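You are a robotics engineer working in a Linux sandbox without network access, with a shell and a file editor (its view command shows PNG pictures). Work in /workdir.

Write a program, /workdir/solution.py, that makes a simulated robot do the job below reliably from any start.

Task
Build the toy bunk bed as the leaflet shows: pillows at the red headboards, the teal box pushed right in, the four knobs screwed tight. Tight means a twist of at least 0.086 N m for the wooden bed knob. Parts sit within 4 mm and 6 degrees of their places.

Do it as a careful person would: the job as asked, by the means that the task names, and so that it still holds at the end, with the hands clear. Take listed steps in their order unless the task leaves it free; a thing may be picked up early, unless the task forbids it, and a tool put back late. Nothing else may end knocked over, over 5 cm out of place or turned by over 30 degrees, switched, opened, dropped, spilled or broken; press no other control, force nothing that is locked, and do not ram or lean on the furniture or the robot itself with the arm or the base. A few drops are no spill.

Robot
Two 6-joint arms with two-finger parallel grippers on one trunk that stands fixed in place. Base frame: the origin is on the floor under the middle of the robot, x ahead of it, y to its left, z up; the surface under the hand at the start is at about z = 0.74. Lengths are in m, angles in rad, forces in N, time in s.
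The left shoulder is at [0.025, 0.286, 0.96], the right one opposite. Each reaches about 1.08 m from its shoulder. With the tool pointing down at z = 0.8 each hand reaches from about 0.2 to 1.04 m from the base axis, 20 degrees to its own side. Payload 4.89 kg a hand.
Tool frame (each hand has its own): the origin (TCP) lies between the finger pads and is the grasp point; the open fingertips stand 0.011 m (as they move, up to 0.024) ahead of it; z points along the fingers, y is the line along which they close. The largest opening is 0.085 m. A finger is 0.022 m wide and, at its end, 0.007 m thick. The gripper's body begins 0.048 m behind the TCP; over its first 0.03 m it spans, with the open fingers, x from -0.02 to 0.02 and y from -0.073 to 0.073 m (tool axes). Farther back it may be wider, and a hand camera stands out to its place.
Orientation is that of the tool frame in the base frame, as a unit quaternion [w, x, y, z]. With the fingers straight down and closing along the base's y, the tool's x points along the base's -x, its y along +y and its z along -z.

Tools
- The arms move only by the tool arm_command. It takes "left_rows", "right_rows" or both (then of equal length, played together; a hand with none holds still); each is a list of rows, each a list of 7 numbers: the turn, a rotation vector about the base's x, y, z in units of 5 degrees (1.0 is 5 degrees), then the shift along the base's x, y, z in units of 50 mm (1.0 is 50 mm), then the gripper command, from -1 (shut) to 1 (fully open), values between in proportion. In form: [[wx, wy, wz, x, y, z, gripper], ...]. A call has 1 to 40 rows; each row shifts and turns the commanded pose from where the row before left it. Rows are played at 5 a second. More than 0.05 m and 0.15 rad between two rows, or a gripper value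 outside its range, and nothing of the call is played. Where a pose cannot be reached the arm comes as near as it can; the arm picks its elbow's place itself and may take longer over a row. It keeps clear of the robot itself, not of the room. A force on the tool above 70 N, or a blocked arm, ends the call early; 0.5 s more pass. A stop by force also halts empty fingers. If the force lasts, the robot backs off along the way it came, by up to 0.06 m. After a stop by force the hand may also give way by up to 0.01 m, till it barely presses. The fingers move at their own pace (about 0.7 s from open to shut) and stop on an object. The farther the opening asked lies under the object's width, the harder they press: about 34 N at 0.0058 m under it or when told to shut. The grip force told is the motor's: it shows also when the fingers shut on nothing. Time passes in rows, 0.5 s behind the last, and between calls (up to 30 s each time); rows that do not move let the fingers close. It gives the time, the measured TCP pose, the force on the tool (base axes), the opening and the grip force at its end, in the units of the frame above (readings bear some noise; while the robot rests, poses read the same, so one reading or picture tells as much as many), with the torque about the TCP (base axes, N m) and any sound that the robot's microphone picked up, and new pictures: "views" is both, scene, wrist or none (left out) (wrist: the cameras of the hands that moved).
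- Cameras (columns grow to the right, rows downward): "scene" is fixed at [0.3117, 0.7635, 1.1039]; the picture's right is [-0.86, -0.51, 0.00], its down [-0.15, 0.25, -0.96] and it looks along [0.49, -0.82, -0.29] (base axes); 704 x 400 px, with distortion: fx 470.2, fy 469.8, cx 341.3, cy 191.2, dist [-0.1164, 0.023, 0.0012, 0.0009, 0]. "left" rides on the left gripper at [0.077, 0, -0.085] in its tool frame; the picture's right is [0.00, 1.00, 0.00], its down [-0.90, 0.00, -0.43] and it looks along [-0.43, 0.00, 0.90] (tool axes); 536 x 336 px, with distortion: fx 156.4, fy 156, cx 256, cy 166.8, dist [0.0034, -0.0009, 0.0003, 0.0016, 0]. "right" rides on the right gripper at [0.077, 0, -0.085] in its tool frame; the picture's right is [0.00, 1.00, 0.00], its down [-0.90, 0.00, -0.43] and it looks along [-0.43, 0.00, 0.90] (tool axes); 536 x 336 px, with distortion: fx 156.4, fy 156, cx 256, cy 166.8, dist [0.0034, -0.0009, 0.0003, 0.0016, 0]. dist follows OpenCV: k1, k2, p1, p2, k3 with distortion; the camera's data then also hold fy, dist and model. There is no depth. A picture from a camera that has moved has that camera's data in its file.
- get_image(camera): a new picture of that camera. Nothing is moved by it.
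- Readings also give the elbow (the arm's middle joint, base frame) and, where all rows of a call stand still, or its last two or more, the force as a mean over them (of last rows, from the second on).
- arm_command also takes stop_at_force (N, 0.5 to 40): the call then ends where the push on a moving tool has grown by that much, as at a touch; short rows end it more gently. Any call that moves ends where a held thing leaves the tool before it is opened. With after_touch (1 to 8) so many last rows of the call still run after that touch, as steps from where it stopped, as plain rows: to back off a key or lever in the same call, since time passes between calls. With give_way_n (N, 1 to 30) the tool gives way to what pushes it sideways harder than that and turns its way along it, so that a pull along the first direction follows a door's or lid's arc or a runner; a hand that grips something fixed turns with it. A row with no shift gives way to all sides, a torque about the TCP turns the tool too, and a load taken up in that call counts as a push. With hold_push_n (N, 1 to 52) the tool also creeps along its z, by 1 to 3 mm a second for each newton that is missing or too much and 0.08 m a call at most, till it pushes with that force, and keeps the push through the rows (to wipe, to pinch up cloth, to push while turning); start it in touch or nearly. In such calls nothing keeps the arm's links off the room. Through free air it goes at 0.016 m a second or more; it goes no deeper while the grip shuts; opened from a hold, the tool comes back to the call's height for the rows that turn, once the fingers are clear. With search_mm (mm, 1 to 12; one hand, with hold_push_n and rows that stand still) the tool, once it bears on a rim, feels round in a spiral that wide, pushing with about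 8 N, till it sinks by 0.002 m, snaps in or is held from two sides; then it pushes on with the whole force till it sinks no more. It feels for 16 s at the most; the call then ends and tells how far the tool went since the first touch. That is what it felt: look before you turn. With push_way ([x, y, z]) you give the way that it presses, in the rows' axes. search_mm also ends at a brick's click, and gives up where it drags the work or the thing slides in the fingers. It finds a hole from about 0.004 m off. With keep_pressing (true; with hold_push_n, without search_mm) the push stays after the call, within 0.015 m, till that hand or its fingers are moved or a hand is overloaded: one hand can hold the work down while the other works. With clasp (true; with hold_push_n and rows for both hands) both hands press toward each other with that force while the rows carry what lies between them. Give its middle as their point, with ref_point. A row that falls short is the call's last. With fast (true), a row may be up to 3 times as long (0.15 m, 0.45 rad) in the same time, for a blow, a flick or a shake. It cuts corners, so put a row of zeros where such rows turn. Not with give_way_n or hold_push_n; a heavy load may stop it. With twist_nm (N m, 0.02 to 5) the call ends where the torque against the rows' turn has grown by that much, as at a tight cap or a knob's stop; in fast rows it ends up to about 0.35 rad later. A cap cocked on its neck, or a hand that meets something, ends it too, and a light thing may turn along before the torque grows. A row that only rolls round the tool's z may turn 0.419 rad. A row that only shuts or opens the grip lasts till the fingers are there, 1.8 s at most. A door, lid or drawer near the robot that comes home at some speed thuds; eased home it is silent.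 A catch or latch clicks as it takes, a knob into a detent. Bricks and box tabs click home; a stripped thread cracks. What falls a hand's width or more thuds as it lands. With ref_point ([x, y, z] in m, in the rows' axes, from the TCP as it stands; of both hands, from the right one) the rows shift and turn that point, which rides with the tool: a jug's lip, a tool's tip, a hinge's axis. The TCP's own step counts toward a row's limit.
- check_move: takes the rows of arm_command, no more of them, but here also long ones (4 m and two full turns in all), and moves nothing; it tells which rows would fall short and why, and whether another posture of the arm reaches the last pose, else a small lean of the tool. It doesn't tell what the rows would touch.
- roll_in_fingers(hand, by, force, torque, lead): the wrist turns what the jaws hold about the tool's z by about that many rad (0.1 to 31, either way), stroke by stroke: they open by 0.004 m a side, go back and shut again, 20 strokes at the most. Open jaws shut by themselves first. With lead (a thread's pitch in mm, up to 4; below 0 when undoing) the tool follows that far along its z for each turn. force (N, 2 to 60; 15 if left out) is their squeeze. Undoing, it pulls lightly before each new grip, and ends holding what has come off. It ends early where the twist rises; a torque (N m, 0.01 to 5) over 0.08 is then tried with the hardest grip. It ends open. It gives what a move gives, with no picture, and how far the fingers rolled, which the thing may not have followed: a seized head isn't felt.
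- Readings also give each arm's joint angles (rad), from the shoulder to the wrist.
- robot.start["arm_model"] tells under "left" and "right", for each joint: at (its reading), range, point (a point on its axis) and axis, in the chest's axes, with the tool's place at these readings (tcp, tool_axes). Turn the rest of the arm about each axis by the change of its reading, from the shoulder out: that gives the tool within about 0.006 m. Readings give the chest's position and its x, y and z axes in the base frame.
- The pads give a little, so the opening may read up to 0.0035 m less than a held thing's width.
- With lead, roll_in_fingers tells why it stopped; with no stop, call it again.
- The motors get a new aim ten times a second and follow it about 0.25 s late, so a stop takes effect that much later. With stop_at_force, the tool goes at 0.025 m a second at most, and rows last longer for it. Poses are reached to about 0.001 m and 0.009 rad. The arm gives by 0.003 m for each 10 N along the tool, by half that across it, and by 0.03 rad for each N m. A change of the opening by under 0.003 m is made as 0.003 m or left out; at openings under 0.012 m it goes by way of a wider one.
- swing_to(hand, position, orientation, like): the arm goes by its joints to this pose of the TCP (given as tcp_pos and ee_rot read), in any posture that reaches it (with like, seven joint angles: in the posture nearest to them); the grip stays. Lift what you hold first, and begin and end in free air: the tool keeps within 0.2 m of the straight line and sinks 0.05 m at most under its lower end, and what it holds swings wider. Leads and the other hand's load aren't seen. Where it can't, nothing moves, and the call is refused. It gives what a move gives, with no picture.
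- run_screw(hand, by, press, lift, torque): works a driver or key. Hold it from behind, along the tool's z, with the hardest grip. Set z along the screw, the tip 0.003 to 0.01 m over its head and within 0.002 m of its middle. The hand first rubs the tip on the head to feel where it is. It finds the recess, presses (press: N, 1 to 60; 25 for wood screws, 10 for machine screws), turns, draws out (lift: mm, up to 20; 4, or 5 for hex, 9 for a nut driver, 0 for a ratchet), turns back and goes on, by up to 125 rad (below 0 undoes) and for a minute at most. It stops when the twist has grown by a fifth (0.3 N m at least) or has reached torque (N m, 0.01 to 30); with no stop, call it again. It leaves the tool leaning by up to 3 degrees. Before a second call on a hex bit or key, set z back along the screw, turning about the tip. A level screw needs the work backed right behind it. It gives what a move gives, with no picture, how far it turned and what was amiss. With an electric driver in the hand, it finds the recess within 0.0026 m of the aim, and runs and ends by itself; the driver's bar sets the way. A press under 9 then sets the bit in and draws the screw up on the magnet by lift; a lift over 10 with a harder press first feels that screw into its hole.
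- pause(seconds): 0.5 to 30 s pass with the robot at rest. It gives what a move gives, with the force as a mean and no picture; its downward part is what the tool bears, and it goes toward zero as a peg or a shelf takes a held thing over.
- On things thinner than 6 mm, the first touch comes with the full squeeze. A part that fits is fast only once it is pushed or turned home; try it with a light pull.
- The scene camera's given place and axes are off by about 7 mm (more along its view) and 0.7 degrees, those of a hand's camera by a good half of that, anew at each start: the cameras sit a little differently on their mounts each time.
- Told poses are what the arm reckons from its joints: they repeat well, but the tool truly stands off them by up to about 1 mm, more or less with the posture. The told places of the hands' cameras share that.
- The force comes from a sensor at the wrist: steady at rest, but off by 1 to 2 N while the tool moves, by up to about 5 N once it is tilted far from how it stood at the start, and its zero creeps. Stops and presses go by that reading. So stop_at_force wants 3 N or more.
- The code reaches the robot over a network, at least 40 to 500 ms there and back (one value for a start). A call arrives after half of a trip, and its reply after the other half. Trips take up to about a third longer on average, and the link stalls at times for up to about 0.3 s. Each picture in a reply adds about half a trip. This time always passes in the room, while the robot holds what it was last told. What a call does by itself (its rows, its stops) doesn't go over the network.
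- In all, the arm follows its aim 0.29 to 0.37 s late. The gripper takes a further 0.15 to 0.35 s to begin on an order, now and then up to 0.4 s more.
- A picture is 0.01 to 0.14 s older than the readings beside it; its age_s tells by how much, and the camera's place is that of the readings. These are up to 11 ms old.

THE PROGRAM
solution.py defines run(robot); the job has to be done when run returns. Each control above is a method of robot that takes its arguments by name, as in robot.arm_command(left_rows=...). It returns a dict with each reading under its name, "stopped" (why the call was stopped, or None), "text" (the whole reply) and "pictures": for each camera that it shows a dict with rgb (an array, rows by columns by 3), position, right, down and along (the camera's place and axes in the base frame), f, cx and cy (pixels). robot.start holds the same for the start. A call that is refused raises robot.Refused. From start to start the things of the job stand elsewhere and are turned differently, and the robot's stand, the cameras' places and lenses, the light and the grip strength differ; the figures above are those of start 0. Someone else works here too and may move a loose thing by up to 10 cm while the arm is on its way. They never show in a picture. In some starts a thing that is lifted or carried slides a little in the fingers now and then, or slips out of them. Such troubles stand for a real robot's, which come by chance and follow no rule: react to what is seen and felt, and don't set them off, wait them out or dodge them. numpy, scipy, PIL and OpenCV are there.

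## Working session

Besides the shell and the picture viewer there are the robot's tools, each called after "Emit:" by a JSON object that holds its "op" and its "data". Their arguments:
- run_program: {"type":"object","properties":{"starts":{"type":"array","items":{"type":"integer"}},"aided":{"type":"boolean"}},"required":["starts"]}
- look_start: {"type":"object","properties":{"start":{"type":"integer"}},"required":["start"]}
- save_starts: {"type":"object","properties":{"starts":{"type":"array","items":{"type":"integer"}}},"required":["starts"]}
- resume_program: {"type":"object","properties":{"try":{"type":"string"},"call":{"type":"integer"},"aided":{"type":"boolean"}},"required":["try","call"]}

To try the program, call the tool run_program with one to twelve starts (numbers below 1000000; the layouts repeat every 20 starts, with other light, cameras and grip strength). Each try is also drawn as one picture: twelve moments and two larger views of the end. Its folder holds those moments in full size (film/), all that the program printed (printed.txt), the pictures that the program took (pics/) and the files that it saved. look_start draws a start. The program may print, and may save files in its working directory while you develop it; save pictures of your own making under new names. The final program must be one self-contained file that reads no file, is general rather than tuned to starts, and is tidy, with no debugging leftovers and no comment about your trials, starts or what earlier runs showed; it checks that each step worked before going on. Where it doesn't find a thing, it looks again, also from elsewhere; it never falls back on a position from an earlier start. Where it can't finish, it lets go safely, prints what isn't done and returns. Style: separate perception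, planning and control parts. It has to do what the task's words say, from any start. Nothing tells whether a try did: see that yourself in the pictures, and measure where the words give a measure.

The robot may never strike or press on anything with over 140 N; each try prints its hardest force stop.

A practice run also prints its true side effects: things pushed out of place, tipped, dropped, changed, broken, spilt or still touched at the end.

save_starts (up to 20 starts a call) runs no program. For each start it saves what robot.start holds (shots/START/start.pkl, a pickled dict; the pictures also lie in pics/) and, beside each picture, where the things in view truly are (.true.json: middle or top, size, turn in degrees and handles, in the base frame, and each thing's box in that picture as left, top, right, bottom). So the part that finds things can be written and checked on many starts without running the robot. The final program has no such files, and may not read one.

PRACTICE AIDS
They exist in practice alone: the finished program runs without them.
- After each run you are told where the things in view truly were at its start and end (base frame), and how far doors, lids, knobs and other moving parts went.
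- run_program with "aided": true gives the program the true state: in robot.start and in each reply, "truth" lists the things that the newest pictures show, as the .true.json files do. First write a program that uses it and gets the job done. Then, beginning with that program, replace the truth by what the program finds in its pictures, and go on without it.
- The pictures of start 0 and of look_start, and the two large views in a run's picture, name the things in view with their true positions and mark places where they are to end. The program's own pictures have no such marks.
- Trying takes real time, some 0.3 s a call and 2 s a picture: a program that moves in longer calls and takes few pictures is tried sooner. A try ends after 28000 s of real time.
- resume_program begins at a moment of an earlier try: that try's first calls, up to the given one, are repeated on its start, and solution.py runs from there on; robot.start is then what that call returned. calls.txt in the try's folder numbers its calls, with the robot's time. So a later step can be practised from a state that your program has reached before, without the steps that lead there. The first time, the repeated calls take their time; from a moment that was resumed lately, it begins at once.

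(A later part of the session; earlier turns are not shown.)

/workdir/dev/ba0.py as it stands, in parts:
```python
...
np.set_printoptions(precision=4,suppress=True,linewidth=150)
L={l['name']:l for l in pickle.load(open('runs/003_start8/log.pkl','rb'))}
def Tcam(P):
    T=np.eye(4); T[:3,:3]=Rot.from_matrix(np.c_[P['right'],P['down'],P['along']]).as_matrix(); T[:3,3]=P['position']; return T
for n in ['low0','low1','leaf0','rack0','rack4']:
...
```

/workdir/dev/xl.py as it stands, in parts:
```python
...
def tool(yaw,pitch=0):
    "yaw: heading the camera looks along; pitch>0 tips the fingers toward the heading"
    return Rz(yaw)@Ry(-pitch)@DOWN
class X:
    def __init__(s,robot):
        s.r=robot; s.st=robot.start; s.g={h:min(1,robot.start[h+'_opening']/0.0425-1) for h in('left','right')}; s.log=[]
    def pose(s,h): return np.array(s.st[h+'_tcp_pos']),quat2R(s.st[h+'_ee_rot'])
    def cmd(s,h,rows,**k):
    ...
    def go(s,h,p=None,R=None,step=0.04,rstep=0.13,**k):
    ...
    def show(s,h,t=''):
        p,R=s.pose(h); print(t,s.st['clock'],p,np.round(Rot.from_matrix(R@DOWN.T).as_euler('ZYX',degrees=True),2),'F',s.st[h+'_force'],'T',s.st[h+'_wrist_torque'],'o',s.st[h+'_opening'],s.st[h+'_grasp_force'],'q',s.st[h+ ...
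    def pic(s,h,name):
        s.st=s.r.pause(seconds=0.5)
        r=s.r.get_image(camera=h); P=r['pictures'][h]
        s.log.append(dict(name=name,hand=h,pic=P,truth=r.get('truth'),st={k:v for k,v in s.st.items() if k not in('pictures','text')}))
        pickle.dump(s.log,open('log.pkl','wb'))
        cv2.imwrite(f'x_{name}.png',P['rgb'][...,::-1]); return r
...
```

View /workdir/v/a.png

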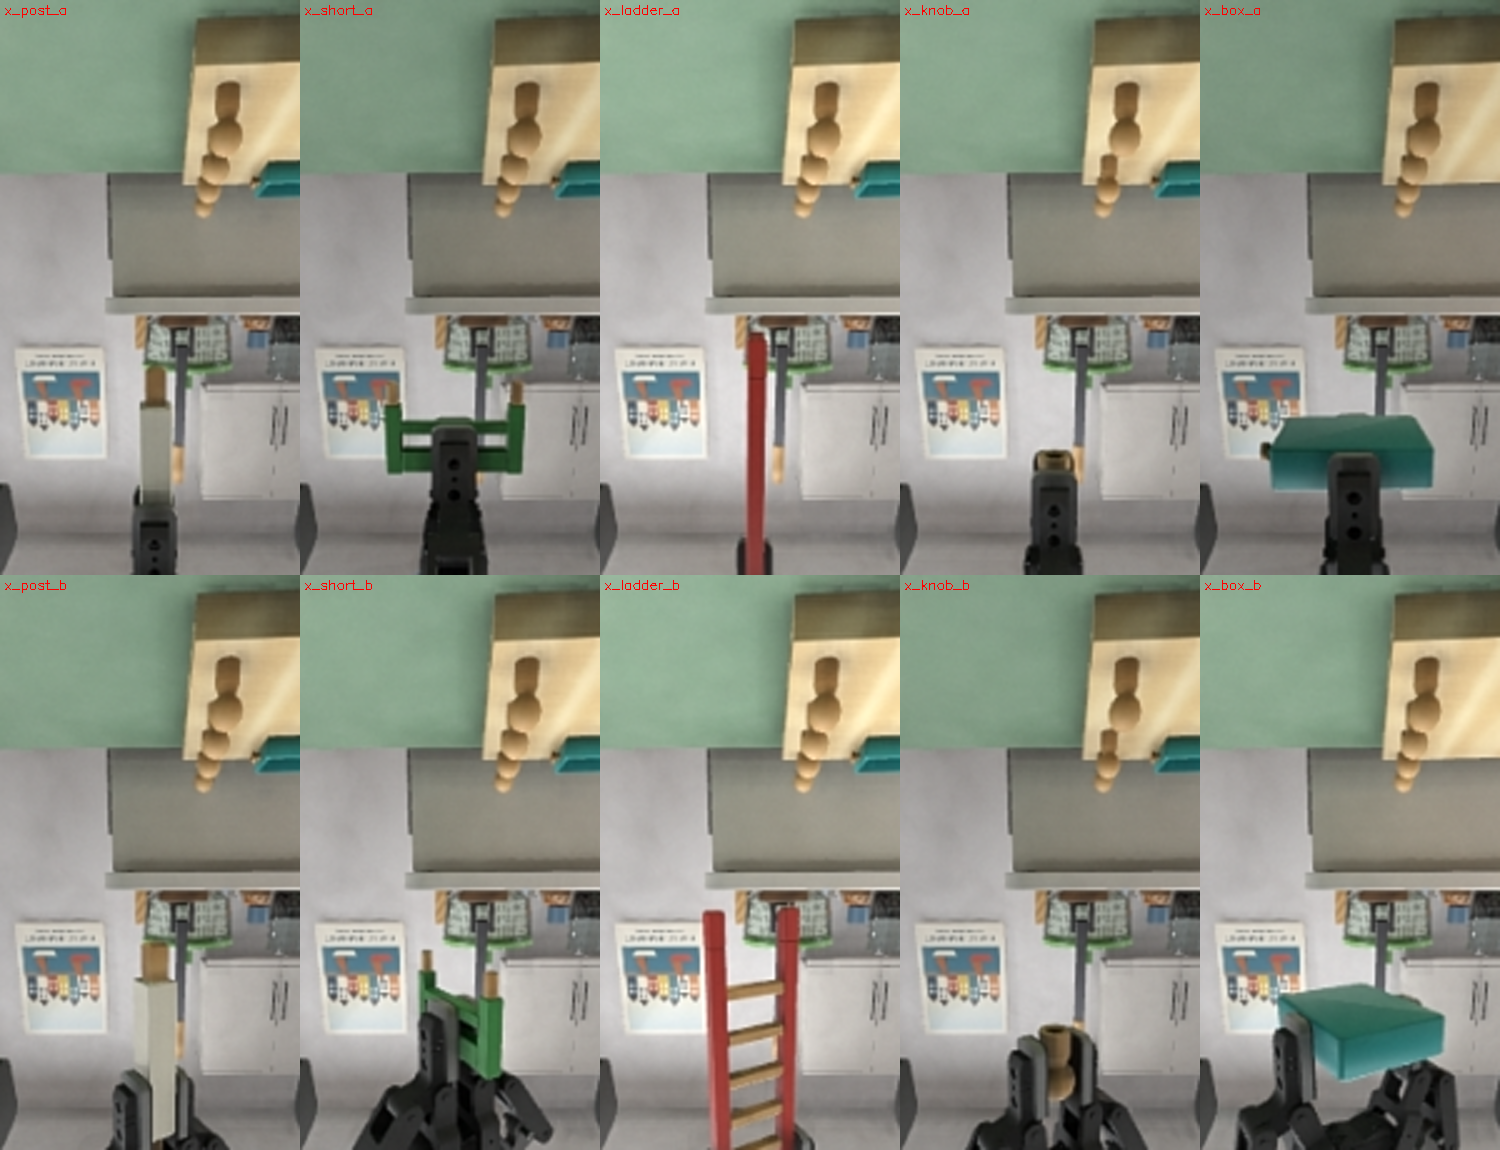

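View /workdir/v/b.png

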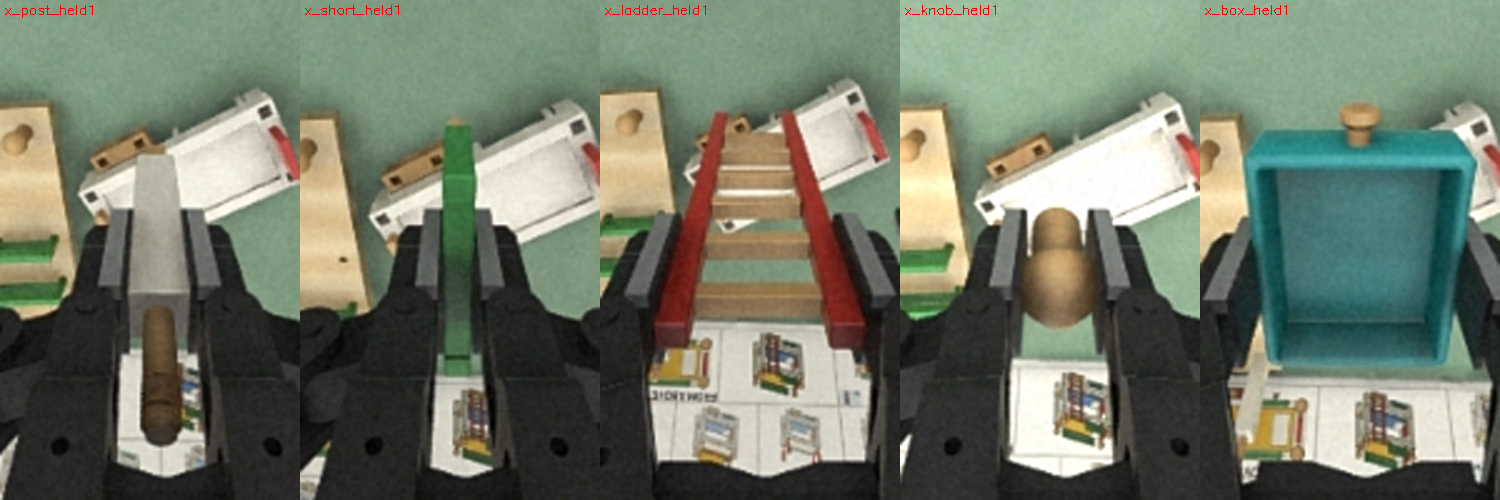

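```bash
cd /workdir; mkdir -p src; cat > src/10_geometry.py <<'EOF'
# ======================================================================================
# Geometry
# ======================================================================================

MM = 0.001
X, Y, Z = np.eye(3)


def frame(position=(0, 0, 0), rotation=None):
    """A 4 x 4 rigid transform."""
    pose = np.eye(4)
    pose[:3, 3] = position
    if rotation is not None:
        pose[:3, :3] = rotation
    return pose


def spin(rotvec):
    return frame(rotation=cv2.Rodrigues(np.asarray(rotvec, float))[0])


def turn(axis, degrees):
    return spin(np.asarray(axis, float) * np.radians(degrees))


def shift(x=0.0, y=0.0, z=0.0):
    """A translation given in millimetres."""
    return frame(np.array([x, y, z]) * MM)


def inverse(pose):
    return frame(-pose[:3, :3].T @ pose[:3, 3], pose[:3, :3].T)


def transform(pose, points):
    return np.asarray(points) @ pose[:3, :3].T + pose[:3, 3]


def moved(pose, offset):
    """The pose shifted along the axes of the frame it is given in."""
    return frame(offset) @ pose


def nudged(pose, twist, pivot=(0, 0, 0)):
    """The pose after a small shift and turn (six numbers, own axes) about its own point."""
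    pivot = np.asarray(pivot, float)
    return pose @ frame(pivot + twist[:3]) @ spin(twist[3:]) @ frame(-pivot)


def rotvec_between(first, second):
    return Rotation.from_matrix(second[:3, :3] @ first[:3, :3].T).as_rotvec()


def degrees_between(first, second):
    return float(np.degrees(norm(rotvec_between(first, second))))


def distance(first, second):
    return float(norm(first[:3, 3] - second[:3, 3]))


def yaw_of(pose):
    return float(np.degrees(np.arctan2(pose[1, 0], pose[0, 0])))


def tilt_of(pose):
    return float(np.degrees(np.arccos(np.clip(pose[2, 2], -1, 1))))


def wrap(degrees):
    return (degrees + 180) % 360 - 180


def unit(vectors):
    return vectors / np.maximum(norm(vectors, axis=-1, keepdims=True), 1e-12)


class Solid:
    """A convex body of one paint: the hull of points given in millimetres."""

    def __init__(self, points, paint):
        self.points = np.asarray(points, float) * MM
        self.paint = paint
        hull = ConvexHull(self.points)
        self.planes = hull.equations[np.unique(hull.equations.round(5), axis=0, return_index=True)[1]]
        self.facets, self.facet_normals = hull.simplices, hull.equations[:, :3]
        facet, corner = np.nonzero(hull.neighbors > np.arange(len(hull.simplices))[:, None])
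        normals = np.stack([self.facet_normals[facet], self.facet_normals[hull.neighbors[facet, corner]]], 1)
        ends = np.stack([hull.simplices[facet, (corner + 1) % 3], hull.simplices[facet, (corner + 2) % 3]], 1)
        bent = (normals[:, 0] * normals[:, 1]).sum(1) < 0.9999
        self.edges, self.edge_normals = ends[bent], normals[bent]
        self.low, self.high = self.points.min(0), self.points.max(0)
        self.middle = (self.low + self.high) / 2
        self.radius = norm(self.points - self.middle, axis=1).max()

    def cast(self, origin, rays):
        """Where unit rays from one origin enter the body (inf for a miss) and the normal there."""
        depth, normal = np.full(len(rays), np.inf), np.zeros((len(rays), 3))
        to_middle = self.middle - origin
        near = np.flatnonzero(to_middle @ to_middle - (rays @ to_middle) ** 2 < self.radius ** 2)
        if len(near):
            slope = rays[near] @ self.planes[:, :3].T
            slope[np.abs(slope) < 1e-9] = 1e-9
            reach = -(self.planes[:, :3] @ origin + self.planes[:, 3]) / slope
            entries = np.where(slope < 0, reach, -np.inf)
            entry = entries.max(1)
            hit = (entry > 0) & (entry < np.where(slope > 0, reach, np.inf).min(1))
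            depth[near[hit]] = entry[hit]
            normal[near[hit]] = self.planes[entries[hit].argmax(1), :3]
        return depth, normal


class Shape:
    """A rigid thing made of solids. Marks are flat outlines on upward faces, such as holes."""

    def __init__(self, solids, marks=()):
        self.solids, self.marks = list(solids), list(marks)
        bodies = self.solids + self.marks
        first = np.cumsum([0] + [len(body.points) for body in bodies])
        self.points = np.vstack([body.points for body in bodies])
        self.edges = np.vstack([body.edges + start for body, start in zip(bodies, first)])
        self.edge_normals = np.vstack([body.edge_normals for body in bodies])
        self.on_mark = self.edges[:, 0] >= first[len(self.solids)]
        self.sharp = ((self.edge_normals[:, 0] * self.edge_normals[:, 1]).sum(1) < 0.6) & ~self.on_mark
        self.low, self.high = self.points.min(0), self.points.max(0)
        self.middle = (self.low + self.high) / 2
        self.radius = norm(self.points - self.middle, axis=1).max()
        self.corners = self.points[ConvexHull(self.points).vertices]

    def cast(self, origin, rays):
        """Depth, normal and paint (-1 for a miss) that unit rays from one origin meet first."""
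        depth, normal = np.full(len(rays), np.inf), np.zeros((len(rays), 3))
        paint = np.full(len(rays), -1)
        for body in self.solids + self.marks:
            body_depth, body_normal = body.cast(origin, rays)
            nearer = body_depth < depth + (4 * MM if body in self.marks else 0)
            depth[nearer], normal[nearer], paint[nearer] = body_depth[nearer], body_normal[nearer], body.paint
        return depth, normal, paint

    def gap(self, points):
        """A lower bound of each point's distance from the shape; negative inside."""
        return np.min([(points @ s.planes[:, :3].T + s.planes[:, 3]).max(1) for s in self.solids], axis=0)

    @cached_property
    def skin(self):
        """Points spread evenly over the outer surface, with their normals and paints."""
        random = np.random.default_rng(0)
        triangles = np.vstack([s.points[s.facets] for s in self.solids])
        normals = np.vstack([s.facet_normals for s in self.solids])
        paints = np.concatenate([np.full(len(s.facets), s.paint) for s in self.solids])
        areas = norm(np.cross(triangles[:, 1] - triangles[:, 0], triangles[:, 2] - triangles[:, 0]), axis=1) / 2
        count = int(np.clip(areas.sum() / (3 * MM) ** 2, 500, 4000))
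        chosen = random.choice(len(areas), count, p=areas / areas.sum())
        points = (triangles[chosen] * random.dirichlet(np.ones(3), count)[:, :, None]).sum(1)
        outer = self.gap(points + 0.3 * MM * normals[chosen]) > 0
        return points[outer], normals[chosen][outer], paints[chosen][outer]


def span(extent):
    """A pair of limits; a single number stands for plus and minus that much."""
    return (-extent, extent) if np.isscalar(extent) else tuple(sorted(extent))


def block(x, y, z, paint, rounding=0.0):
    """A box between the given limits, its edges optionally rounded."""
    corners = np.array(list(product(span(x), span(y), span(z))), float)
    if not rounding:
        return Solid(corners, paint)
    outward = np.sign(corners - corners.mean(0))
    octant = unit(np.array([(2, 0, 0), (0, 2, 0), (0, 0, 2), (1, 1, 1)] + list(permutations((0, 1, 1.732)))))
    return Solid((corners[:, None] + outward[:, None] * rounding * (octant - 1)).reshape(-1, 3), paint)


def lathe(profile, paint, place=None, sides=16):
    """A convex body of revolution about z from (radius, height) pairs, set at a place."""
    angles = np.arange(sides) * 2 * np.pi / sides
    swell = 2 / (1 + np.cos(np.pi / sides))
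    points = [(swell * r * np.cos(a), swell * r * np.sin(a), z) for r, z in profile for a in angles]
    return Solid(points if place is None else transform(place, np.array(points) * MM) / MM, paint)


def tenon(x, half, z, chamfer, paint):
    """An upright square pin with a chamfered lower end."""
    levels = [(half - chamfer, z[0]), (half, z[0] + chamfer), (half, z[1])]
    return Solid([(x + i * r, j * r, height) for r, height in levels for i, j in product((-1, 1), repeat=2)], paint)


def square_hole(x, y, z, half):
    return block((x - half, x + half), (y - half, y + half), (z, z + 0.02), DARK)


def round_hole(x, y, z, radius):
    return lathe([(radius, z), (radius, z + 0.02)], DARK, shift(x, y), sides=12)
EOF
cat > src/00_head.py <<'EOF'
"""Builds the toy bunk bed of the leaflet with two arms and their hand cameras."""

from dataclasses import dataclass, field
from functools import cached_property, lru_cache
from itertools import permutations, product

import cv2
import numpy as np
from numpy.linalg import norm
from scipy.spatial import ConvexHull
from scipy.spatial.transform import Rotation
EOF
cat > dev/shapes0.py <<'EOF'
TABLE, WHITE, WOOD, BOARD, RED, TEAL, GREEN, BLUE, YELLOW, DARK = range(10)
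SIGNS=list(product((-1,1),repeat=2))
def tray(L,W,l,w,z0,zf,z1,paint):
    return [block(L,W,(z0,zf),paint)]+[block(L,(s*w,s*W),(zf,z1),paint) for s in(-1,1)]+[block((s*l,s*L),w,(zf,z1),paint) for s in(-1,1)]
def lower(L=95,W=43,l=76,w=31,z0=25,zf=38,z1=44,hx=86.5,hy=34.5,hr=5,s0=16,s1=76,sy=60,sz=20,lx=46,ly=51,lr=4.3,b0=85,b1=93,bw=21,bz=78,f0=84,f1=92,fw=21,fz=60,leg=17,legy=17):
    return Shape(tray(L,W,l,w,z0,zf,z1,WHITE)+[block((i*(L-leg),i*L),(j*(W-legy),j*W),(0,z0),WHITE) for i,j in SIGNS]+
      [block((-b1,-b0),bw,(z1-2,bz),RED,1.5),block((f0,f1),fw,(z1-2,fz),WOOD,1.5),block((s0,s1),(-sy,-W),(0,sz),WOOD)],
      [square_hole(i*hx,j*hy,z1,hr) for i,j in SIGNS]+[square_hole(lx+i*20,-ly,sz,lr) for i in(-1,1)])
def upper(L=95,W=43,l=76,w=31,zf=10,z1=16,hx=86.5,hy=34.5,hr=4.2,hz=14.5,s0=-61,s1=-1,ry=37,rx=56,rr=3,rz=14.5,b0=84,b1=92,bw=21,bz=33,f0=84,f1=92,fw=21,fz=33):
    return Shape(tray(L,W,l,w,0,zf,z1,WHITE)+[block((-b1,-b0),bw,(z1-2,bz),RED,1.5),block((f0,f1),fw,(z1-2,fz),WOOD,1.5)],
      [round_hole(i*hx,j*hy,hz,hr) for i,j in SIGNS]+[round_hole(x,y,rz,rr) for x,y in((s0,-ry),(s1,-ry),(-rx,ry),(rx,ry))])
def mattress(L=74.5,W=29.5,h=17,p0=-70,p1=-42,pw=22,ph=23,r=2.5,pr=2.5,paint=YELLOW):
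    return Shape([block(L,W,(0,h),paint,r),block((p0,p1),pw,(h-2,ph),WHITE,pr)])
def post(t=4.7,z0=18,z1=101,z2=130,w=8,d=3.7):
    return Shape([tenon(0,t,(0,z0),1.5,WOOD),block(w,w,(z0,z1),WHITE),lathe([(d,z1),(d,z2-1.5),(d-1.2,z2)],WOOD)])
def rail(x=30,p=2.7,z0=11,z1=47,a0=19,a1=27,b0=37,b1=46,t=4,at=3):
    return Shape([lathe([(p-1,0),(p,1.2),(p,z0)],WOOD,shift(s*x),12) for s in(-1,1)]+[block((s*x-4,s*x+4),4,(z0,z1),GREEN) for s in(-1,1)]+[block(x-4,at,(a0,a1),GREEN),block(x-4,t,(b0,b1),GREEN)])
def ladder(x=20,w=4,h=166,r0=40,dr=22,rt=3,rh=3,n=6):
    return Shape([tenon(s*x,w,(0,h),1.2,RED) for s in(-1,1)]+[block(x-w,rt,(r0+k*dr-rh,r0+k*dr+rh),WOOD) for k in range(n)])
def knob(r=7.5,R=11,zc=28):
    return Shape([lathe([(r,0),(r,zc-7)],WOOD),lathe([(R*np.sin(a),zc+R*np.cos(a)) for a in np.radians(np.arange(6,160,15))],WOOD,sides=20)])
def box(L=28,W=35.5,t=3,h=19.5,zf=3,kz=10,kr=4.5,k0=6,k1=10,ks=2.5):
    P=shift(0,-W,kz)@turn(X,90)
    return Shape(tray(L,W,L-t,W-t,0,zf,h,TEAL)+[lathe([(ks,0),(ks,k0)],WOOD,P,12),lathe([(kr,k0),(kr,k1)],WOOD,P,12)])
EOF
cat > src/25_gripper.py <<'EOF'
def finger_reach(opening):
    """How far the fingertips stand ahead of the TCP: they swing forward as they close."""
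    return (np.sqrt(57.5 ** 2 - (opening / MM / 2 - 5.7) ** 2) - 33) * MM


@lru_cache(maxsize=None)
def gripper_shape(opening_mm):
    """The hand in its tool frame; the two pads come first."""
    h, tip = opening_mm / 2, finger_reach(opening_mm * MM) / MM
    elbow = (np.interp(h, (0, 17.5, 42.5), (55, 61, 62)), np.interp(h, (0, 17.5, 42.5), (-63, -72, -87)))

    def plates(half_width, outline):
        return [Solid([(x, s * y, z) for x in span(half_width) for y, z in outline], DARK) for s in (-1, 1)]

    pads = plates(11, [(h, tip), (h + 7.5, tip), (h + 7.5, tip - 38), (h, tip - 38)])
    backs = plates(8, [(h + 7, tip - 4), (h + 13, tip - 8), (h + 15, tip - 40), (h + 7, tip - 40)])
    knuckles = plates(14, [(h + 2, tip - 38), (h + 14, tip - 38), (h + 31, tip - 46), (elbow[0] + 7, elbow[1]),
                           (elbow[0] + 3, elbow[1] - 7), (30, -90), (h + 2, tip - 50)])
    links = plates(19.5, [(h + 2, tip - 40), (h + 13, tip - 40), (h + 14, tip - 48), (20, -83), (7, -80), (7, -72)])
    palm = plates(19.5, [(0, -62), (15, -62), (38, -80), (38, -100), (0, -100)])
    body = lathe([(24, -82), (39, -98), (39, -190)], DARK, sides=12)
    socket = block((-62, -36), 16, (-130, -88), DARK)
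    camera = Solid([(x, y, z) for y in (-24, 24) for x, z in ((66, -90), (88, -80), (99, -102), (77, -113))], DARK)
    bracket = Solid([(x, y, z) for y in (-9, 9) for x, z in ((72, -98), (77, -110), (36, -135), (36, -118))], DARK)
    return Shape(pads + backs + knuckles + links + palm + [body, socket, camera, bracket])
EOF
cat > src/30_views.py <<'EOF'
CAMERA_MOUNT = frame((0.0768, 0, -0.0844)) @ turn(Y, -25.5) @ turn(Z, 90)


class Camera:
    """What is learnt about one hand camera: how it really sits on its mount."""

    def __init__(self):
        self.correction = np.eye(4)


class View:
    """One picture with the means to project into it."""

    def __init__(self, picture, camera, blockers=()):
        axes = Rotation.from_matrix(np.column_stack([picture[k] for k in ("right", "down", "along")]))
        self.told = frame(picture["position"], axes.as_matrix())
        self.tool = self.told @ inverse(CAMERA_MOUNT)
        self.camera, self.blockers = camera, list(blockers)
        self.rgb = np.asarray(picture["rgb"], np.float32)
        self.focal = np.array([picture["f"], picture.get("fy", picture["f"])])
        self.centre = np.array([picture["cx"], picture["cy"]])
        self.distortion = np.asarray(picture.get("dist", np.zeros(5)), float)
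        self.size = np.array(self.rgb.shape[1::-1])

    @property
    def pose(self):
        return self.told @ self.camera.correction

    def pixels(self, points):
        """The pixels of points given in the camera's frame."""
        flat = np.clip(points[..., :2] / np.maximum(points[..., 2:], 1e-4), -2.5, 2.5)
        x, y = flat[..., 0], flat[..., 1]
        k1, k2, p1, p2, k3 = self.distortion
        r2 = x * x + y * y
        radial = 1 + r2 * (k1 + r2 * (k2 + r2 * k3))
        bent = np.stack([x * radial + 2 * p1 * x * y + p2 * (r2 + 2 * x * x),
                         y * radial + 2 * p2 * x * y + p1 * (r2 + 2 * y * y)], -1)
        return bent * self.focal + self.centre

    def project(self, points):
        return self.pixels(transform(inverse(self.pose), points))

    def rays(self, pixels):
        """Unit rays through pixels, in the camera's frame."""
        flat = ((np.asarray(pixels, float) - self.centre) / self.focal).reshape(-1, 1, 2)
        flat = cv2.undistortPoints(flat, np.eye(3), self.distortion).reshape(-1, 2)
        return unit(np.column_stack([flat, np.ones(len(flat))]))

    def on_plane(self, pixels, height):
        """Where the rays through pixels meet the level plane at a height."""
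        rays, origin = self.rays(pixels) @ self.pose[:3, :3].T, self.pose[:3, 3]
        return origin + rays * (height - origin[2]) / np.minimum(rays[:, 2:], -1e-3)

    def shows(self, pixels, border=3):
        return ((pixels > border) & (pixels < self.size - 1 - border)).all(-1)

    def hidden(self, points, others=()):
        """Which base frame points lie behind a hand or behind other (shape, pose) pairs."""
        hidden = np.zeros(len(points), bool)
        for shape, pose in [*self.blockers, *others]:
            origin = transform(inverse(pose), self.pose[:3, 3])
            offsets = transform(inverse(pose), points) - origin
            to_middle, rays = shape.middle - origin, unit(offsets)
            if (to_middle @ to_middle - (rays @ to_middle) ** 2 < shape.radius ** 2).any():
                hidden |= shape.cast(origin, rays)[0] < norm(offsets, axis=1) - 1.5 * MM
        return hidden


def sample(image, pixels):
    """Bilinear samples of an image at an array of pixels."""
    grid = np.asarray(pixels, np.float32).reshape(len(pixels), -1, 2)
    values = cv2.remap(image, grid, None, cv2.INTER_LINEAR, borderMode=cv2.BORDER_REPLICATE)
    return values.reshape(pixels.shape[:-1] + image.shape[2:])


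@dataclass
class Outline:
    """Short pieces of the edges of a shape that a view should show."""
    points: np.ndarray      # middles, in the shape's frame
    pixels: np.ndarray
    along: np.ndarray       # half of each piece, in pixels
    across: np.ndarray      # unit normals in the picture
    paints: np.ndarray      # paints behind and ahead of the normal; -1 is the background
    edge: np.ndarray
    share: np.ndarray

    def where(self, keep):
        return Outline(*(value[keep] for value in vars(self).values()))


def outline(shape, pose, view, others=(), spacing=3.0):
    """The visible edges of a shape at a pose, cut into pieces a few pixels long."""
    to_camera = inverse(view.pose) @ pose
    eye = inverse(to_camera)[:3, 3]
    ends = shape.points[shape.edges]
    facing = (shape.edge_normals * unit(eye - ends.mean(1))[:, None]).sum(2) > 0
    edges = np.flatnonzero((facing[:, 0] != facing[:, 1]) | (shape.sharp & facing.all(1)))
    lengths = norm(np.diff(view.pixels(transform(to_camera, ends[edges])), axis=1)[:, 0], axis=1)
    counts = np.where(lengths > 0.6, np.clip(np.round(lengths / spacing), 1, 60), 0).astype(int)
    edge, pieces = np.repeat(edges, counts), np.repeat(counts, counts)
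    share = (np.arange(len(edge)) - np.repeat(np.cumsum(counts) - counts, counts) + 0.5) / pieces
    direction = ends[edge, 1] - ends[edge, 0]
    points = ends[edge, 0] + direction * share[:, None]
    pixels = view.pixels(transform(to_camera, points))
    along = view.pixels(transform(to_camera, points + direction / (2 * pieces[:, None]))) - pixels
    pieces = Outline(points, pixels, along, unit(along[:, ::-1] * (1, -1)), np.zeros((len(edge), 2), int), edge, share)
    offsets = points - eye
    in_front = shape.cast(eye, unit(offsets))[0] > norm(offsets, axis=1) - np.where(shape.on_mark[edge], 4, 0.4) * MM
    pieces = pieces.where(in_front & view.shows(pixels) & (transform(to_camera, points)[:, 2] > 0.02))
    if not len(pieces.points):
        return pieces
    ranges = norm(pieces.points - eye, axis=1)
    sides, covered = [], np.zeros(len(ranges), bool)
    for side in (-1, 1):
        sides.append(shape.cast(eye, view.rays(pieces.pixels + 0.15 * side * pieces.across) @ to_camera[:3, :3]))
        beside = view.rays(pieces.pixels + 2 * side * pieces.across) * (ranges[:, None] - 5 * MM)
        covered |= view.hidden(transform(view.pose, beside), others)
    (depth_a, normal_a, paint_a), (depth_b, normal_b, paint_b) = sides
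    pieces.paints = np.column_stack([paint_a, paint_b])
    crease = (paint_a == paint_b) & (paint_a >= 0) & ((normal_a * normal_b).sum(1) < 0.6)
    for side, normal in ((-1, normal_a), (1, normal_b)):
        _, further, paint = shape.cast(eye, view.rays(pieces.pixels + 2.5 * side * pieces.across) @ to_camera[:3, :3])
        crease &= (paint == paint_a) & ((further * normal).sum(1) > 0.6)
    return pieces.where(((paint_a != paint_b) | crease) & ~covered)


def edge_profiles(view, pieces, reach):
    """Offsets along each piece's normal, the colours there and the strength of the colour step."""
    offsets = np.arange(-reach - 1, reach + 1.01, 0.5)
    grid = (pieces.pixels[:, None, None] + offsets[None, :, None, None] * pieces.across[:, None, None]
            + np.array([-0.67, 0, 0.67])[None, None, :, None] * pieces.along[:, None, None])
    colours = sample(view.rgb, grid).mean(2)
    steps = colours[:, 3:-1] - colours[:, 1:-3] + 0.5 * (colours[:, 4:] - colours[:, :-4])
    return offsets[2:-2], norm(steps, axis=2) / 2


def match_edges(view, pieces, reach):
    """For each piece, how far along its normal the picture's edge lies, and how distinct it is."""
    offsets, strength = edge_profiles(view, pieces, reach)
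    inner = strength[:, 1:-1]
    peaks = (inner >= strength[:, :-2]) & (inner > strength[:, 2:])
    merit = peaks * np.sqrt(inner) * np.exp(-0.5 * (offsets[1:-1] / (0.7 * reach)) ** 2)
    rows, best = np.arange(len(merit)), merit.argmax(1) + 1
    before, peak, after = (strength[rows, best + k] for k in (-1, 0, 1))
    found = offsets[best] + 0.25 * (after - before) / np.maximum(2 * peak - before - after, 1e-6)
    weight = (merit.max(1) > 0) * peak ** 2 / (peak ** 2 + 12.0 ** 2)
    return np.where(weight > 0, found, 0), weight
EOF
cat > dev/load.py <<'EOF'
import glob,pickle,time,sys,os
for _f in ['src/00_head.py','src/10_geometry.py','dev/shapes0.py','src/25_gripper.py','src/30_views.py']:
    exec(compile(open('/workdir/'+_f).read(),_f,'exec'))
np.set_printoptions(precision=3,suppress=True,linewidth=170)
def qpose(st,h):
    q=st[h+'_ee_rot']; return frame(st[h+'_tcp_pos'],Rotation.from_quat([*q[1:],q[0]]).as_matrix())
def loadlog(run):
    cams={'left':Camera(),'right':Camera()}; V={}
    for l in pickle.load(open(f'/workdir/runs/{run}/log.pkl','rb')):
        v=View(l['pic'],cams[l['hand']],[(gripper_shape(round(l['st'][h+'_opening']*1000)),qpose(l['st'],h)) for h in cams]); v.st=l['st']; v.truth=l['truth']; v.name=l['name']; v.hand=l['hand']; V[l['name']]=v
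    return V,cams
def truthpose(t,shape):
    return frame(t['centre'])@turn(Z,t['yaw'])@frame(-shape.middle)
def overlay(view,shape,pose,sc=4,others=(),pad=12,found=True,size=None):
    o=outline(shape,pose,view,others)
    px=view.project(transform(pose,shape.corners)); lo=np.clip(px.min(0)-pad,0,view.size-2).astype(int); hi=np.clip(px.max(0)+pad,lo+2,view.size).astype(int)
    if size: sc=min(size[0]/(hi-lo)[0],size[1]/(hi-lo)[1],8)
    im=cv2.resize(view.rgb[lo[1]:hi[1],lo[0]:hi[0],::-1].astype(np.uint8),None,fx=sc,fy=sc,interpolation=cv2.INTER_CUBIC)
    P=lambda p:tuple(np.round(((p-lo+0.5)*sc-0.5)*16).astype(int))
    for p,a in zip(o.pixels,o.along): cv2.line(im,P(p-a*.5),P(p+a*.5),(255,0,255),1,cv2.LINE_AA,4)
    cv2.putText(im,getattr(view,'name',''),(3,12),0,0.4,(0,0,255),1)
    return im
def sheet(ims,path,width=1500):
    rows=[[]]
    for m in ims:
        if sum(k.shape[1] for k in rows[-1])+m.shape[1]>width and rows[-1]: rows.append([])
        rows[-1].append(m)
    rows=[np.hstack([cv2.copyMakeBorder(m,0,max(k.shape[0] for k in r)-m.shape[0],0,2,0) for m in r]) for r in rows]
    W=max(r.shape[1] for r in rows)
    cv2.imwrite(path,np.vstack([cv2.copyMakeBorder(r,0,2,0,W-r.shape[1],0) for r in rows]))
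EOF
cat > solution.py <<'EOF'
import sys; sys.path.insert(0,'/workdir/dev')
from xl import *
np.set_printoptions(precision=4,suppress=True)
def run(robot):
    x=X(robot)
    def cur(n,k=0):
        t=[t for t in (x.log[-1]['truth'] if x.log else robot.start['truth']) if n in t['name']][k]; return np.array(t['centre']),t['yaw']
    def eye(h,target,heading,pitch,dist,name,zsafe=0.97):
        R=tool(heading,pitch); cam=np.array(target)-dist*(R@[-0.2,0,0.98]); p=cam-R@[0.0768,0,-0.0844]
        q=x.pose(h)[0]; x.go(h,[q[0],q[1],max(q[2],zsafe)]); x.go(h,[p[0],p[1],max(p[2],zsafe)],R); x.go(h,p,R)
        print(name,np.round(x.pose(h)[0]-p,4),x.st[h+'_joint angles'],x.st[h+'_force']); x.pic(h,name)
    h='left'
    x.go('right',[0.4,-0.35,1.1],tool(0))
    c,yaw=cur('lower')
    eye(h,c,0,0,0.3,'L_low_hi')
    eye(h,c,0,0,0.18,'L_low_a')
    for a in (90,-5,-90): c,yaw=cur('lower'); eye(h,c,a,0,0.17,f'L_low_{a}',0.88)
    c,yaw=cur('lower'); eye(h,c,yaw+90,35,0.15,'L_low_front35')
    c,yaw=cur('lower'); eye(h,c+[0,0,0.03],yaw+90,60,0.15,'L_low_front60',0.86)
    c,yaw=cur('lower'); eye(h,c+[0,0,0.03],yaw+180,45,0.19,'L_low_foot45')
    c,yaw=cur('lower'); eye(h,c+[0,0,0.03],yaw+270,30,0.15,'L_low_back30')
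    eye(h,[0.68,0.33,0.76],0,0,0.3,'L_board_hi')
    for n in('upper','yellow','blue'):
        for a,p in((0,0),(80,20),(0,35),(-80,20)):
            c,yaw=cur(n); eye(h,c,a,p,0.135,f'L_{n}_{a}_{p}',0.86)
        eye(h,[0.68,0.33,0.76],0,0,0.3,'L_board_hi'+n)
    x.go(h,[0.4,0.4,1.1],tool(0))
    h='right'
    c,yaw=cur('lower'); eye(h,c,0,0,0.3,'R_low_hi')
    for a,p in ((90,0),(0,0),(0,35),(-90,0)): c,yaw=cur('lower'); eye(h,c,a,p,0.17,f'R_low_{a}_{p}',0.9)
    eye(h,[0.62,-0.13,0.76],0,0,0.32,'R_rack_hi')
    T=x.log[-1]['truth']
    for n,k,d,views in(('knob',1,0.135,((0,0),(0,40),(70,30))),('box',0,0.14,((0,0),(0,30),(80,25))),('short',0,0.14,((0,0),(0,15))),('post',1,0.2,((0,0),(0,30),(70,30))),('ladder',0,0.19,((0,30),(40,35)))):
        for a,p in views:
            c=np.array([t for t in T if n in t['name']][k]['centre']); eye(h,c,a,p,d,f'R_{n}_{a}_{p}')
    x.go(h,[0.5,-0.2,1.05]); x.go(h,[0.5,-0.2,1.05],tool(0)); x.pic(h,'R_end')
EOF
```

```text
(no output)
```

Emit:
{"op": "run_program", "data": {"starts": [9], "aided": true}}

```text
start 9: the program ran to its end; ended at 309 s after 226 calls; force stops 0; side effects: none; picture: runs/005_start9/film.png
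truly, at the start (base frame, m): lower toy bunk middle [0.611, 0.094, 0.779], turned -173.0 degrees; upper toy bunk middle [0.731, 0.356, 0.765], turned -88.0 degrees; blue toy mattress middle [0.515, 0.303, 0.76], turned 63.0 degrees; yellow toy mattress middle [0.63, 0.353, 0.76], turned -88.0 degrees; toy bed post middle [0.771, -0.047, 0.81], turned -96.0 degrees; toy bed post middle [0.767, -0.095, 0.81], turned -96.0 degrees; toy bed post middle [0.762, -0.142, 0.81], turned -96.0 degrees; toy bed post middle [0.757, -0.19, 0.81], turned -96.0 degrees; long guard rail middle [0.695, -0.092, 0.775], turned -96.0 degrees; short guard rail middle [0.642, -0.062, 0.775], turned -96.0 degrees; toy ladder middle [0.692, -0.221, 0.83], turned -96.0 degrees; toy bed box middle [0.599, -0.198, 0.773], turned -96.0 degrees; wooden bed knob middle [0.528, -0.03, 0.782], turned -96.0 degrees; wooden bed knob middle [0.522, -0.09, 0.782], turned -96.0 degrees; wooden bed knob middle [0.516, -0.15, 0.782], turned -96.0 degrees; wooden bed knob middle [0.51, -0.209, 0.782], turned -96.0 degrees
truly, at the end (base frame, m): lower toy bunk middle [0.611, 0.094, 0.779], turned -173.0 degrees; upper toy bunk middle [0.731, 0.356, 0.765], turned -88.0 degrees; blue toy mattress middle [0.515, 0.303, 0.76], turned 63.0 degrees; yellow toy mattress middle [0.63, 0.353, 0.76], turned -88.0 degrees; toy bed post middle [0.771, -0.047, 0.81], turned -96.0 degrees; toy bed post middle [0.767, -0.095, 0.81], turned -96.0 degrees; toy bed post middle [0.762, -0.142, 0.81], turned -96.0 degrees; toy bed post middle [0.757, -0.19, 0.81], turned -96.0 degrees; long guard rail middle [0.695, -0.092, 0.775], turned -96.0 degrees; short guard rail middle [0.642, -0.062, 0.775], turned -96.0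 degrees; toy ladder middle [0.692, -0.221, 0.83], turned -96.0 degrees; toy bed box middle [0.599, -0.198, 0.773], turned -96.0 degrees; wooden bed knob middle [0.528, -0.03, 0.782], turned -96.0 degrees; wooden bed knob middle [0.522, -0.09, 0.782], turned -96.0 degrees; wooden bed knob middle [0.516, -0.15, 0.782], turned -96.0 degrees; wooden bed knob middle [0.51, -0.209, 0.782], turned -96.0 degrees
45, 1.937, 1.569, -0.072] [0.3, 0.1, 0.4]
L_blue_0_0 [-0.0002  0.0001 -0.0001] [-0.035, 0.374, 0.0, 2.093, 2.464, 1.569, -0.037] [-0.3, 0.0, 0.9]
L_blue_80_20 [ 0.     -0.0001 -0.0005] [0.077, 0.311, 0.0, 2.211, 2.559, 1.918, 1.463] [-0.9, -1.1, 0.0]
L_blue_0_35 [-0.0002 -0.0001 -0.    ] [-0.051, 0.391, 0.0, 2.548, 3.547, 1.541, -0.04] [-0.1, 0.8, 0.7]
L_blue_-80_20 [ 0.0006 -0.0004  0.0002] [-0.154, 0.257, 0.0, 2.276, 2.536, 1.225, -1.555] [0.5, 0.9, 1.6]
L_board_hiblue [ 0.0001 -0.0008  0.0006] [-0.066, 0.393, 0.0, 1.546, 1.943, 1.574, -0.07] [-0.4, -0.4, 0.3]
R_low_hi [ 0.0009 -0.0005  0.0006] [0.559, 0.681, 0.0, 1.044, 1.723, 1.569, 0.552] [0.1, -0.2, 0.2]
R_low_90_0 [-0.0009 -0.0003  0.0005] [0.618, 0.813, 0.0, 1.145, 1.955, 1.569, -0.956] [0.1, 0.0, 0.5]
R_low_0_0 [-0.0002  0.001   0.0001] [0.543, 0.819, 0.0, 1.136, 1.958, 1.567, 0.538] [0.3, 0.0, 0.2]
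R_low_0_35 [-0.0006  0.0007  0.0006] [0.703, 0.674, 0.0, 1.658, 2.824, 1.95, 0.607] [0.3, -0.4, 1.4]
R_low_-90_0 [0.     0.0001 0.0001] [0.52, 0.681, 0.0, 1.391, 2.075, 1.566, 2.082] [0.4, 0.0, 0.1]
R_rack_hi [ 0.0004 -0.0003  0.0002] [0.26, 0.377, 0.0, 1.515, 1.89, 1.574, 0.26] [0.3, 0.5, 0.2]
R_knob_0_0 [ 0.0002  0.0004 -0.0001] [0.349, 0.497, 0.0, 1.805, 2.302, 1.566, 0.351] [0.4, 0.0, 0.5]
R_knob_0_40 [0.0002 0.0002 0.0003] [0.515, 0.483, 0.0, 2.243, 3.353, 1.899, 0.407] [0.4, -0.1, 1.6]
R_knob_70_30 [ 0.0001  0.0004 -0.0003] [0.223, 0.379, 0.0, 2.178, 2.859, 1.136, -0.932] [1.4, -1.2, 1.7]
R_box_0_0 [ 0.0011 -0.0001  0.0026] [0.147, 0.534, 0.0, 1.751, 2.293, 1.571, 0.143] [0.3, 0.0, 10.0]
R_box_0_30 [-0.0005 -0.0001  0.0003] [0.194, 0.449, 0.0, 2.168, 3.131, 1.669, 0.173] [1.3, -0.5, 1.7]
R_box_80_25 [-0.0001 -0.0003 -0.0004] [0.016, 0.417, 0.0, 2.011, 2.51, 1.141, -1.361] [1.3, -0.9, 1.5]
R_short_0_0 [ 0.0003 -0.0002  0.0007] [0.332, 0.723, 0.0, 1.408, 2.133, 1.578, 0.33] [0.3, 0.0, 0.6]
R_short_0_15 [0.0001 0.     0.0001] [0.368, 0.63, 0.0, 1.649, 2.524, 1.662, 0.354] [0.6, -0.2, 1.1]
R_post_0_0 [ 0.0002 -0.0006 -0.0003] [0.244, 0.843, 0.0, 0.934, 1.773, 1.569, 0.246] [0.6, -0.3, 0.7]
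R_post_0_30 [-0.0001  0.0008  0.0004] [0.318, 0.574, 0.0, 1.627, 2.704, 1.73, 0.278] [0.9, -0.3, 1.4]
R_post_70_30 [-0.0003 -0.     -0.    ] [0.084, 0.592, 0.0, 1.52, 2.351, 1.101, -1.077] [1.4, -1.1, 1.9]
R_ladder_0_30 [-0.0001 -0.0001  0.0007] [0.133, 0.333, 0.0, 1.977, 2.831, 1.646, 0.117] [1.2, -0.3, 1.2]
R_ladder_40_35 [ 0.0003 -0.0004  0.0002] [-0.08, 0.305, 0.0, 2.046, 2.815, 1.162, -0.675] [1.5, -0.7, 1.7]
```

```bash
cd /workdir; cat > dev/dims.py <<'EOF'
exec(open('/workdir/dev/load.py').read())
import inspect
def joint(fn,dims,free,groups,camfree=(),iters=(3,3,2,2,1.5,1.5,1.5),dof=(0,1,2,5),lens=False,verbose=True,perview=0):
    """groups: list of [pose, views]"""
    D={k:v.default for k,v in inspect.signature(fn).parameters.items()}; D.update(dims); free=free.split()
    allv=[v for g in groups for v in g[1]]
    for reach in iters:
        S=fn(**D); dP=[(fn(**{**D,k:D[k]+0.01}).points-S.points)/0.01 for k in free]
        n=len(free)+len(dof)*len(groups)+6*len(camfree)+3*lens; J=[];R=[];W=[];ID=[]
        for gi,(pose,views,*oth) in enumerate(groups):
            for v in views:
                pv=pose if not getattr(v,'carrier',None) is not None else v.carrier@pose
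                o=outline(S,pv,v,oth[0] if oth else ())
                if not len(o.points): continue
                r,w=match_edges(v,o,reach); j=np.zeros((len(r),n)); C=inverse(v.pose)
                d=lambda T,pts,e:((v.pixels(transform(T,pts))-o.pixels)*o.across).sum(1)/e
                for i,dp in enumerate(dP):
                    e=S.edges[o.edge]; j[:,i]=d(C@pv,o.points+0.01*(dp[e[:,0]]*(1-o.share[:,None])+dp[e[:,1]]*o.share[:,None]),0.01)
                for i,k in enumerate(dof): j[:,len(free)+gi*len(dof)+i]=d(C@nudged(pv,np.eye(6)[k]*1e-5),o.points,0.01)
                if v.camera in camfree:
                    b=len(free)+len(dof)*len(groups)+6*camfree.index(v.camera)
                    for k in range(6): j[:,b+k]=d(inverse(nudged(v.pose,np.eye(6)[k]*1e-5))@pv,o.points,0.01)
                if lens: j[:,-3]=((o.pixels-v.centre)*o.across).sum(1)/v.focal[0]; j[:,-2:]=o.across
                J.append(j);R.append(r);W.append(w);ID+=[v.name]*len(r)
        J=np.vstack(J);R=np.concatenate(R);W=np.concatenate(W);ID=np.array(ID); x=np.zeros(n)
        for _ in range(8):
            w=W/(1+((R-J@x)/(0.25*reach))**2); H=(J.T*w)@J+np.eye(n)*0.02; x=np.linalg.solve(H,(J.T*w)@R)
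        for i,k in enumerate(free): D[k]+=x[i]
        for gi,g in enumerate(groups):
            t=np.zeros(6); t[list(dof)]=x[len(free)+gi*len(dof):][:len(dof)]*1e-3; g[0]=nudged(g[0],t)
        for ci,c in enumerate(camfree): c.correction=nudged(c.correction,x[len(free)+len(dof)*len(groups)+6*ci:][:6]*1e-3)
        if lens:
            for v in allv: v.focal=v.focal*(1+x[-3]/v.focal[0]); v.centre=v.centre+x[-2:]
    res=R-J@x
    if verbose:
        print(fn.__name__,'med|r|',np.median(np.abs(res[W>0.5])).round(3),' '.join(f'{k}={D[k]:.2f}' for k in free))
        print('   per view',' '.join(f'{k}:{np.median(np.abs(res[(ID==k)&(W>0.5)])):.2f}' for k in dict.fromkeys(ID)))
        for g in groups: print('   pose',g[0][:3,3]*1000,round(yaw_of(g[0]),2),round(tilt_of(g[0]),2))
        for c in camfree: print('   cam',c.correction[:3,3]*1000,np.degrees(rotvec_between(np.eye(4),c.correction)))
        if lens: print('   lens',allv[0].focal,allv[0].centre)
    return D
def tp(v,name,shape,k=0): return truthpose([t for t in v.truth if name in t['name']][k],shape)
if __name__=='__main__':
    V,cams=loadlog('005_start9'); V8,cams8=loadlog('003_start8')
    L=[v for n,v in V.items() if n.startswith('L_low')]; R=[v for n,v in V.items() if n.startswith('R_low')]; L8=[V8[n] for n in('top','low0','low1','low3','low4')]
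    G=[[tp(L[0],'lower',lower()),L],[tp(L[0],'lower',lower()),R],[tp(L8[0],'lower',lower()),L8]]
    C=[cams['left'],cams['right'],cams8['left']]
    t=time.time(); D=joint(lower,{},'',G,C,iters=(6,6,4,4,3)); print(time.time()-t)
    D=joint(lower,D,'W l w z0 zf z1 hx hy hr s0 s1 sy sz lx ly lr b0 b1 bw bz f0 f1 fw fz leg',G,C)
    S=lower(**D)
    sheet([overlay(v,S,G[0][0],size=(740,420)) for v in L[2:3]+L[4:]],'/workdir/v/a.png')
EOF
python3 dev/dims.py
```

```text
lower med|r| 0.307 
   per view L_low_hi:0.18 L_low_a:0.26 L_low_90:0.33 L_low_-5:0.21 L_low_-90:0.28 L_low_front35:0.44 L_low_front60:0.57 L_low_foot45:0.46 L_low_back30:0.68 R_low_hi:0.13 R_low_90_0:0.17 R_low_0_0:0.26 R_low_0_35:0.25 R_low_-90_0:0.18 top:0.22 low0:0.26 low1:0.16 low3:0.20 low4:0.21
   pose [612.862  86.831 738.456] -173.36 0.0
   pose [612.32   85.934 738.272] -173.28 0.0
   pose [583.204 -21.079 743.569] -61.88 0.0
   cam [-0.427 -1.953  3.35 ] [ 0.243 -0.015 -0.306]
   cam [ 4.413 -4.536 -0.644] [-0.297  0.186  0.071]
   cam [-1.168  3.194 -2.062] [ 0.098 -0.116 -0.02 ]
1.018763780593872
lower med|r| 0.151 W=42.95 l=76.12 w=31.23 z0=21.88 zf=38.23 z1=43.35 hx=86.15 hy=34.05 hr=5.27 s0=16.31 s1=75.86 sy=59.71 sz=19.36 lx=46.14 ly=51.00 lr=4.51 b0=82.36 b1=89.78 bw=19.71 bz=77.92 f0=82.21 f1=89.93 fw=19.85 fz=59.56 leg=18.61
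   per view L_low_hi:0.11 L_low_a:0.15 L_low_90:0.23 L_low_-5:0.12 L_low_-90:0.11 L_low_front35:0.22 L_low_front60:0.34 L_low_foot45:0.34 L_low_back30:0.43 R_low_hi:0.09 R_low_90_0:0.09 R_low_0_0:0.09 R_low_0_35:0.12 R_low_-90_0:0.11 top:0.14 low0:0.08 low1:0.10 low3:0.10 low4:0.15
   pose [612.867  86.845 738.889] -173.27 0.0
   pose [612.389  85.965 739.158] -173.2 0.0
   pose [583.108 -20.932 750.582] -61.83 0.0
   cam [-0.556 -2.604  3.68 ] [ 0.09   0.03  -0.396]
   cam [ 4.202 -4.314 -0.511] [-0.239  0.234  0.007]
   cam [-1.123  5.721 -7.461] [ 0.024 -0.116 -0.081]
```

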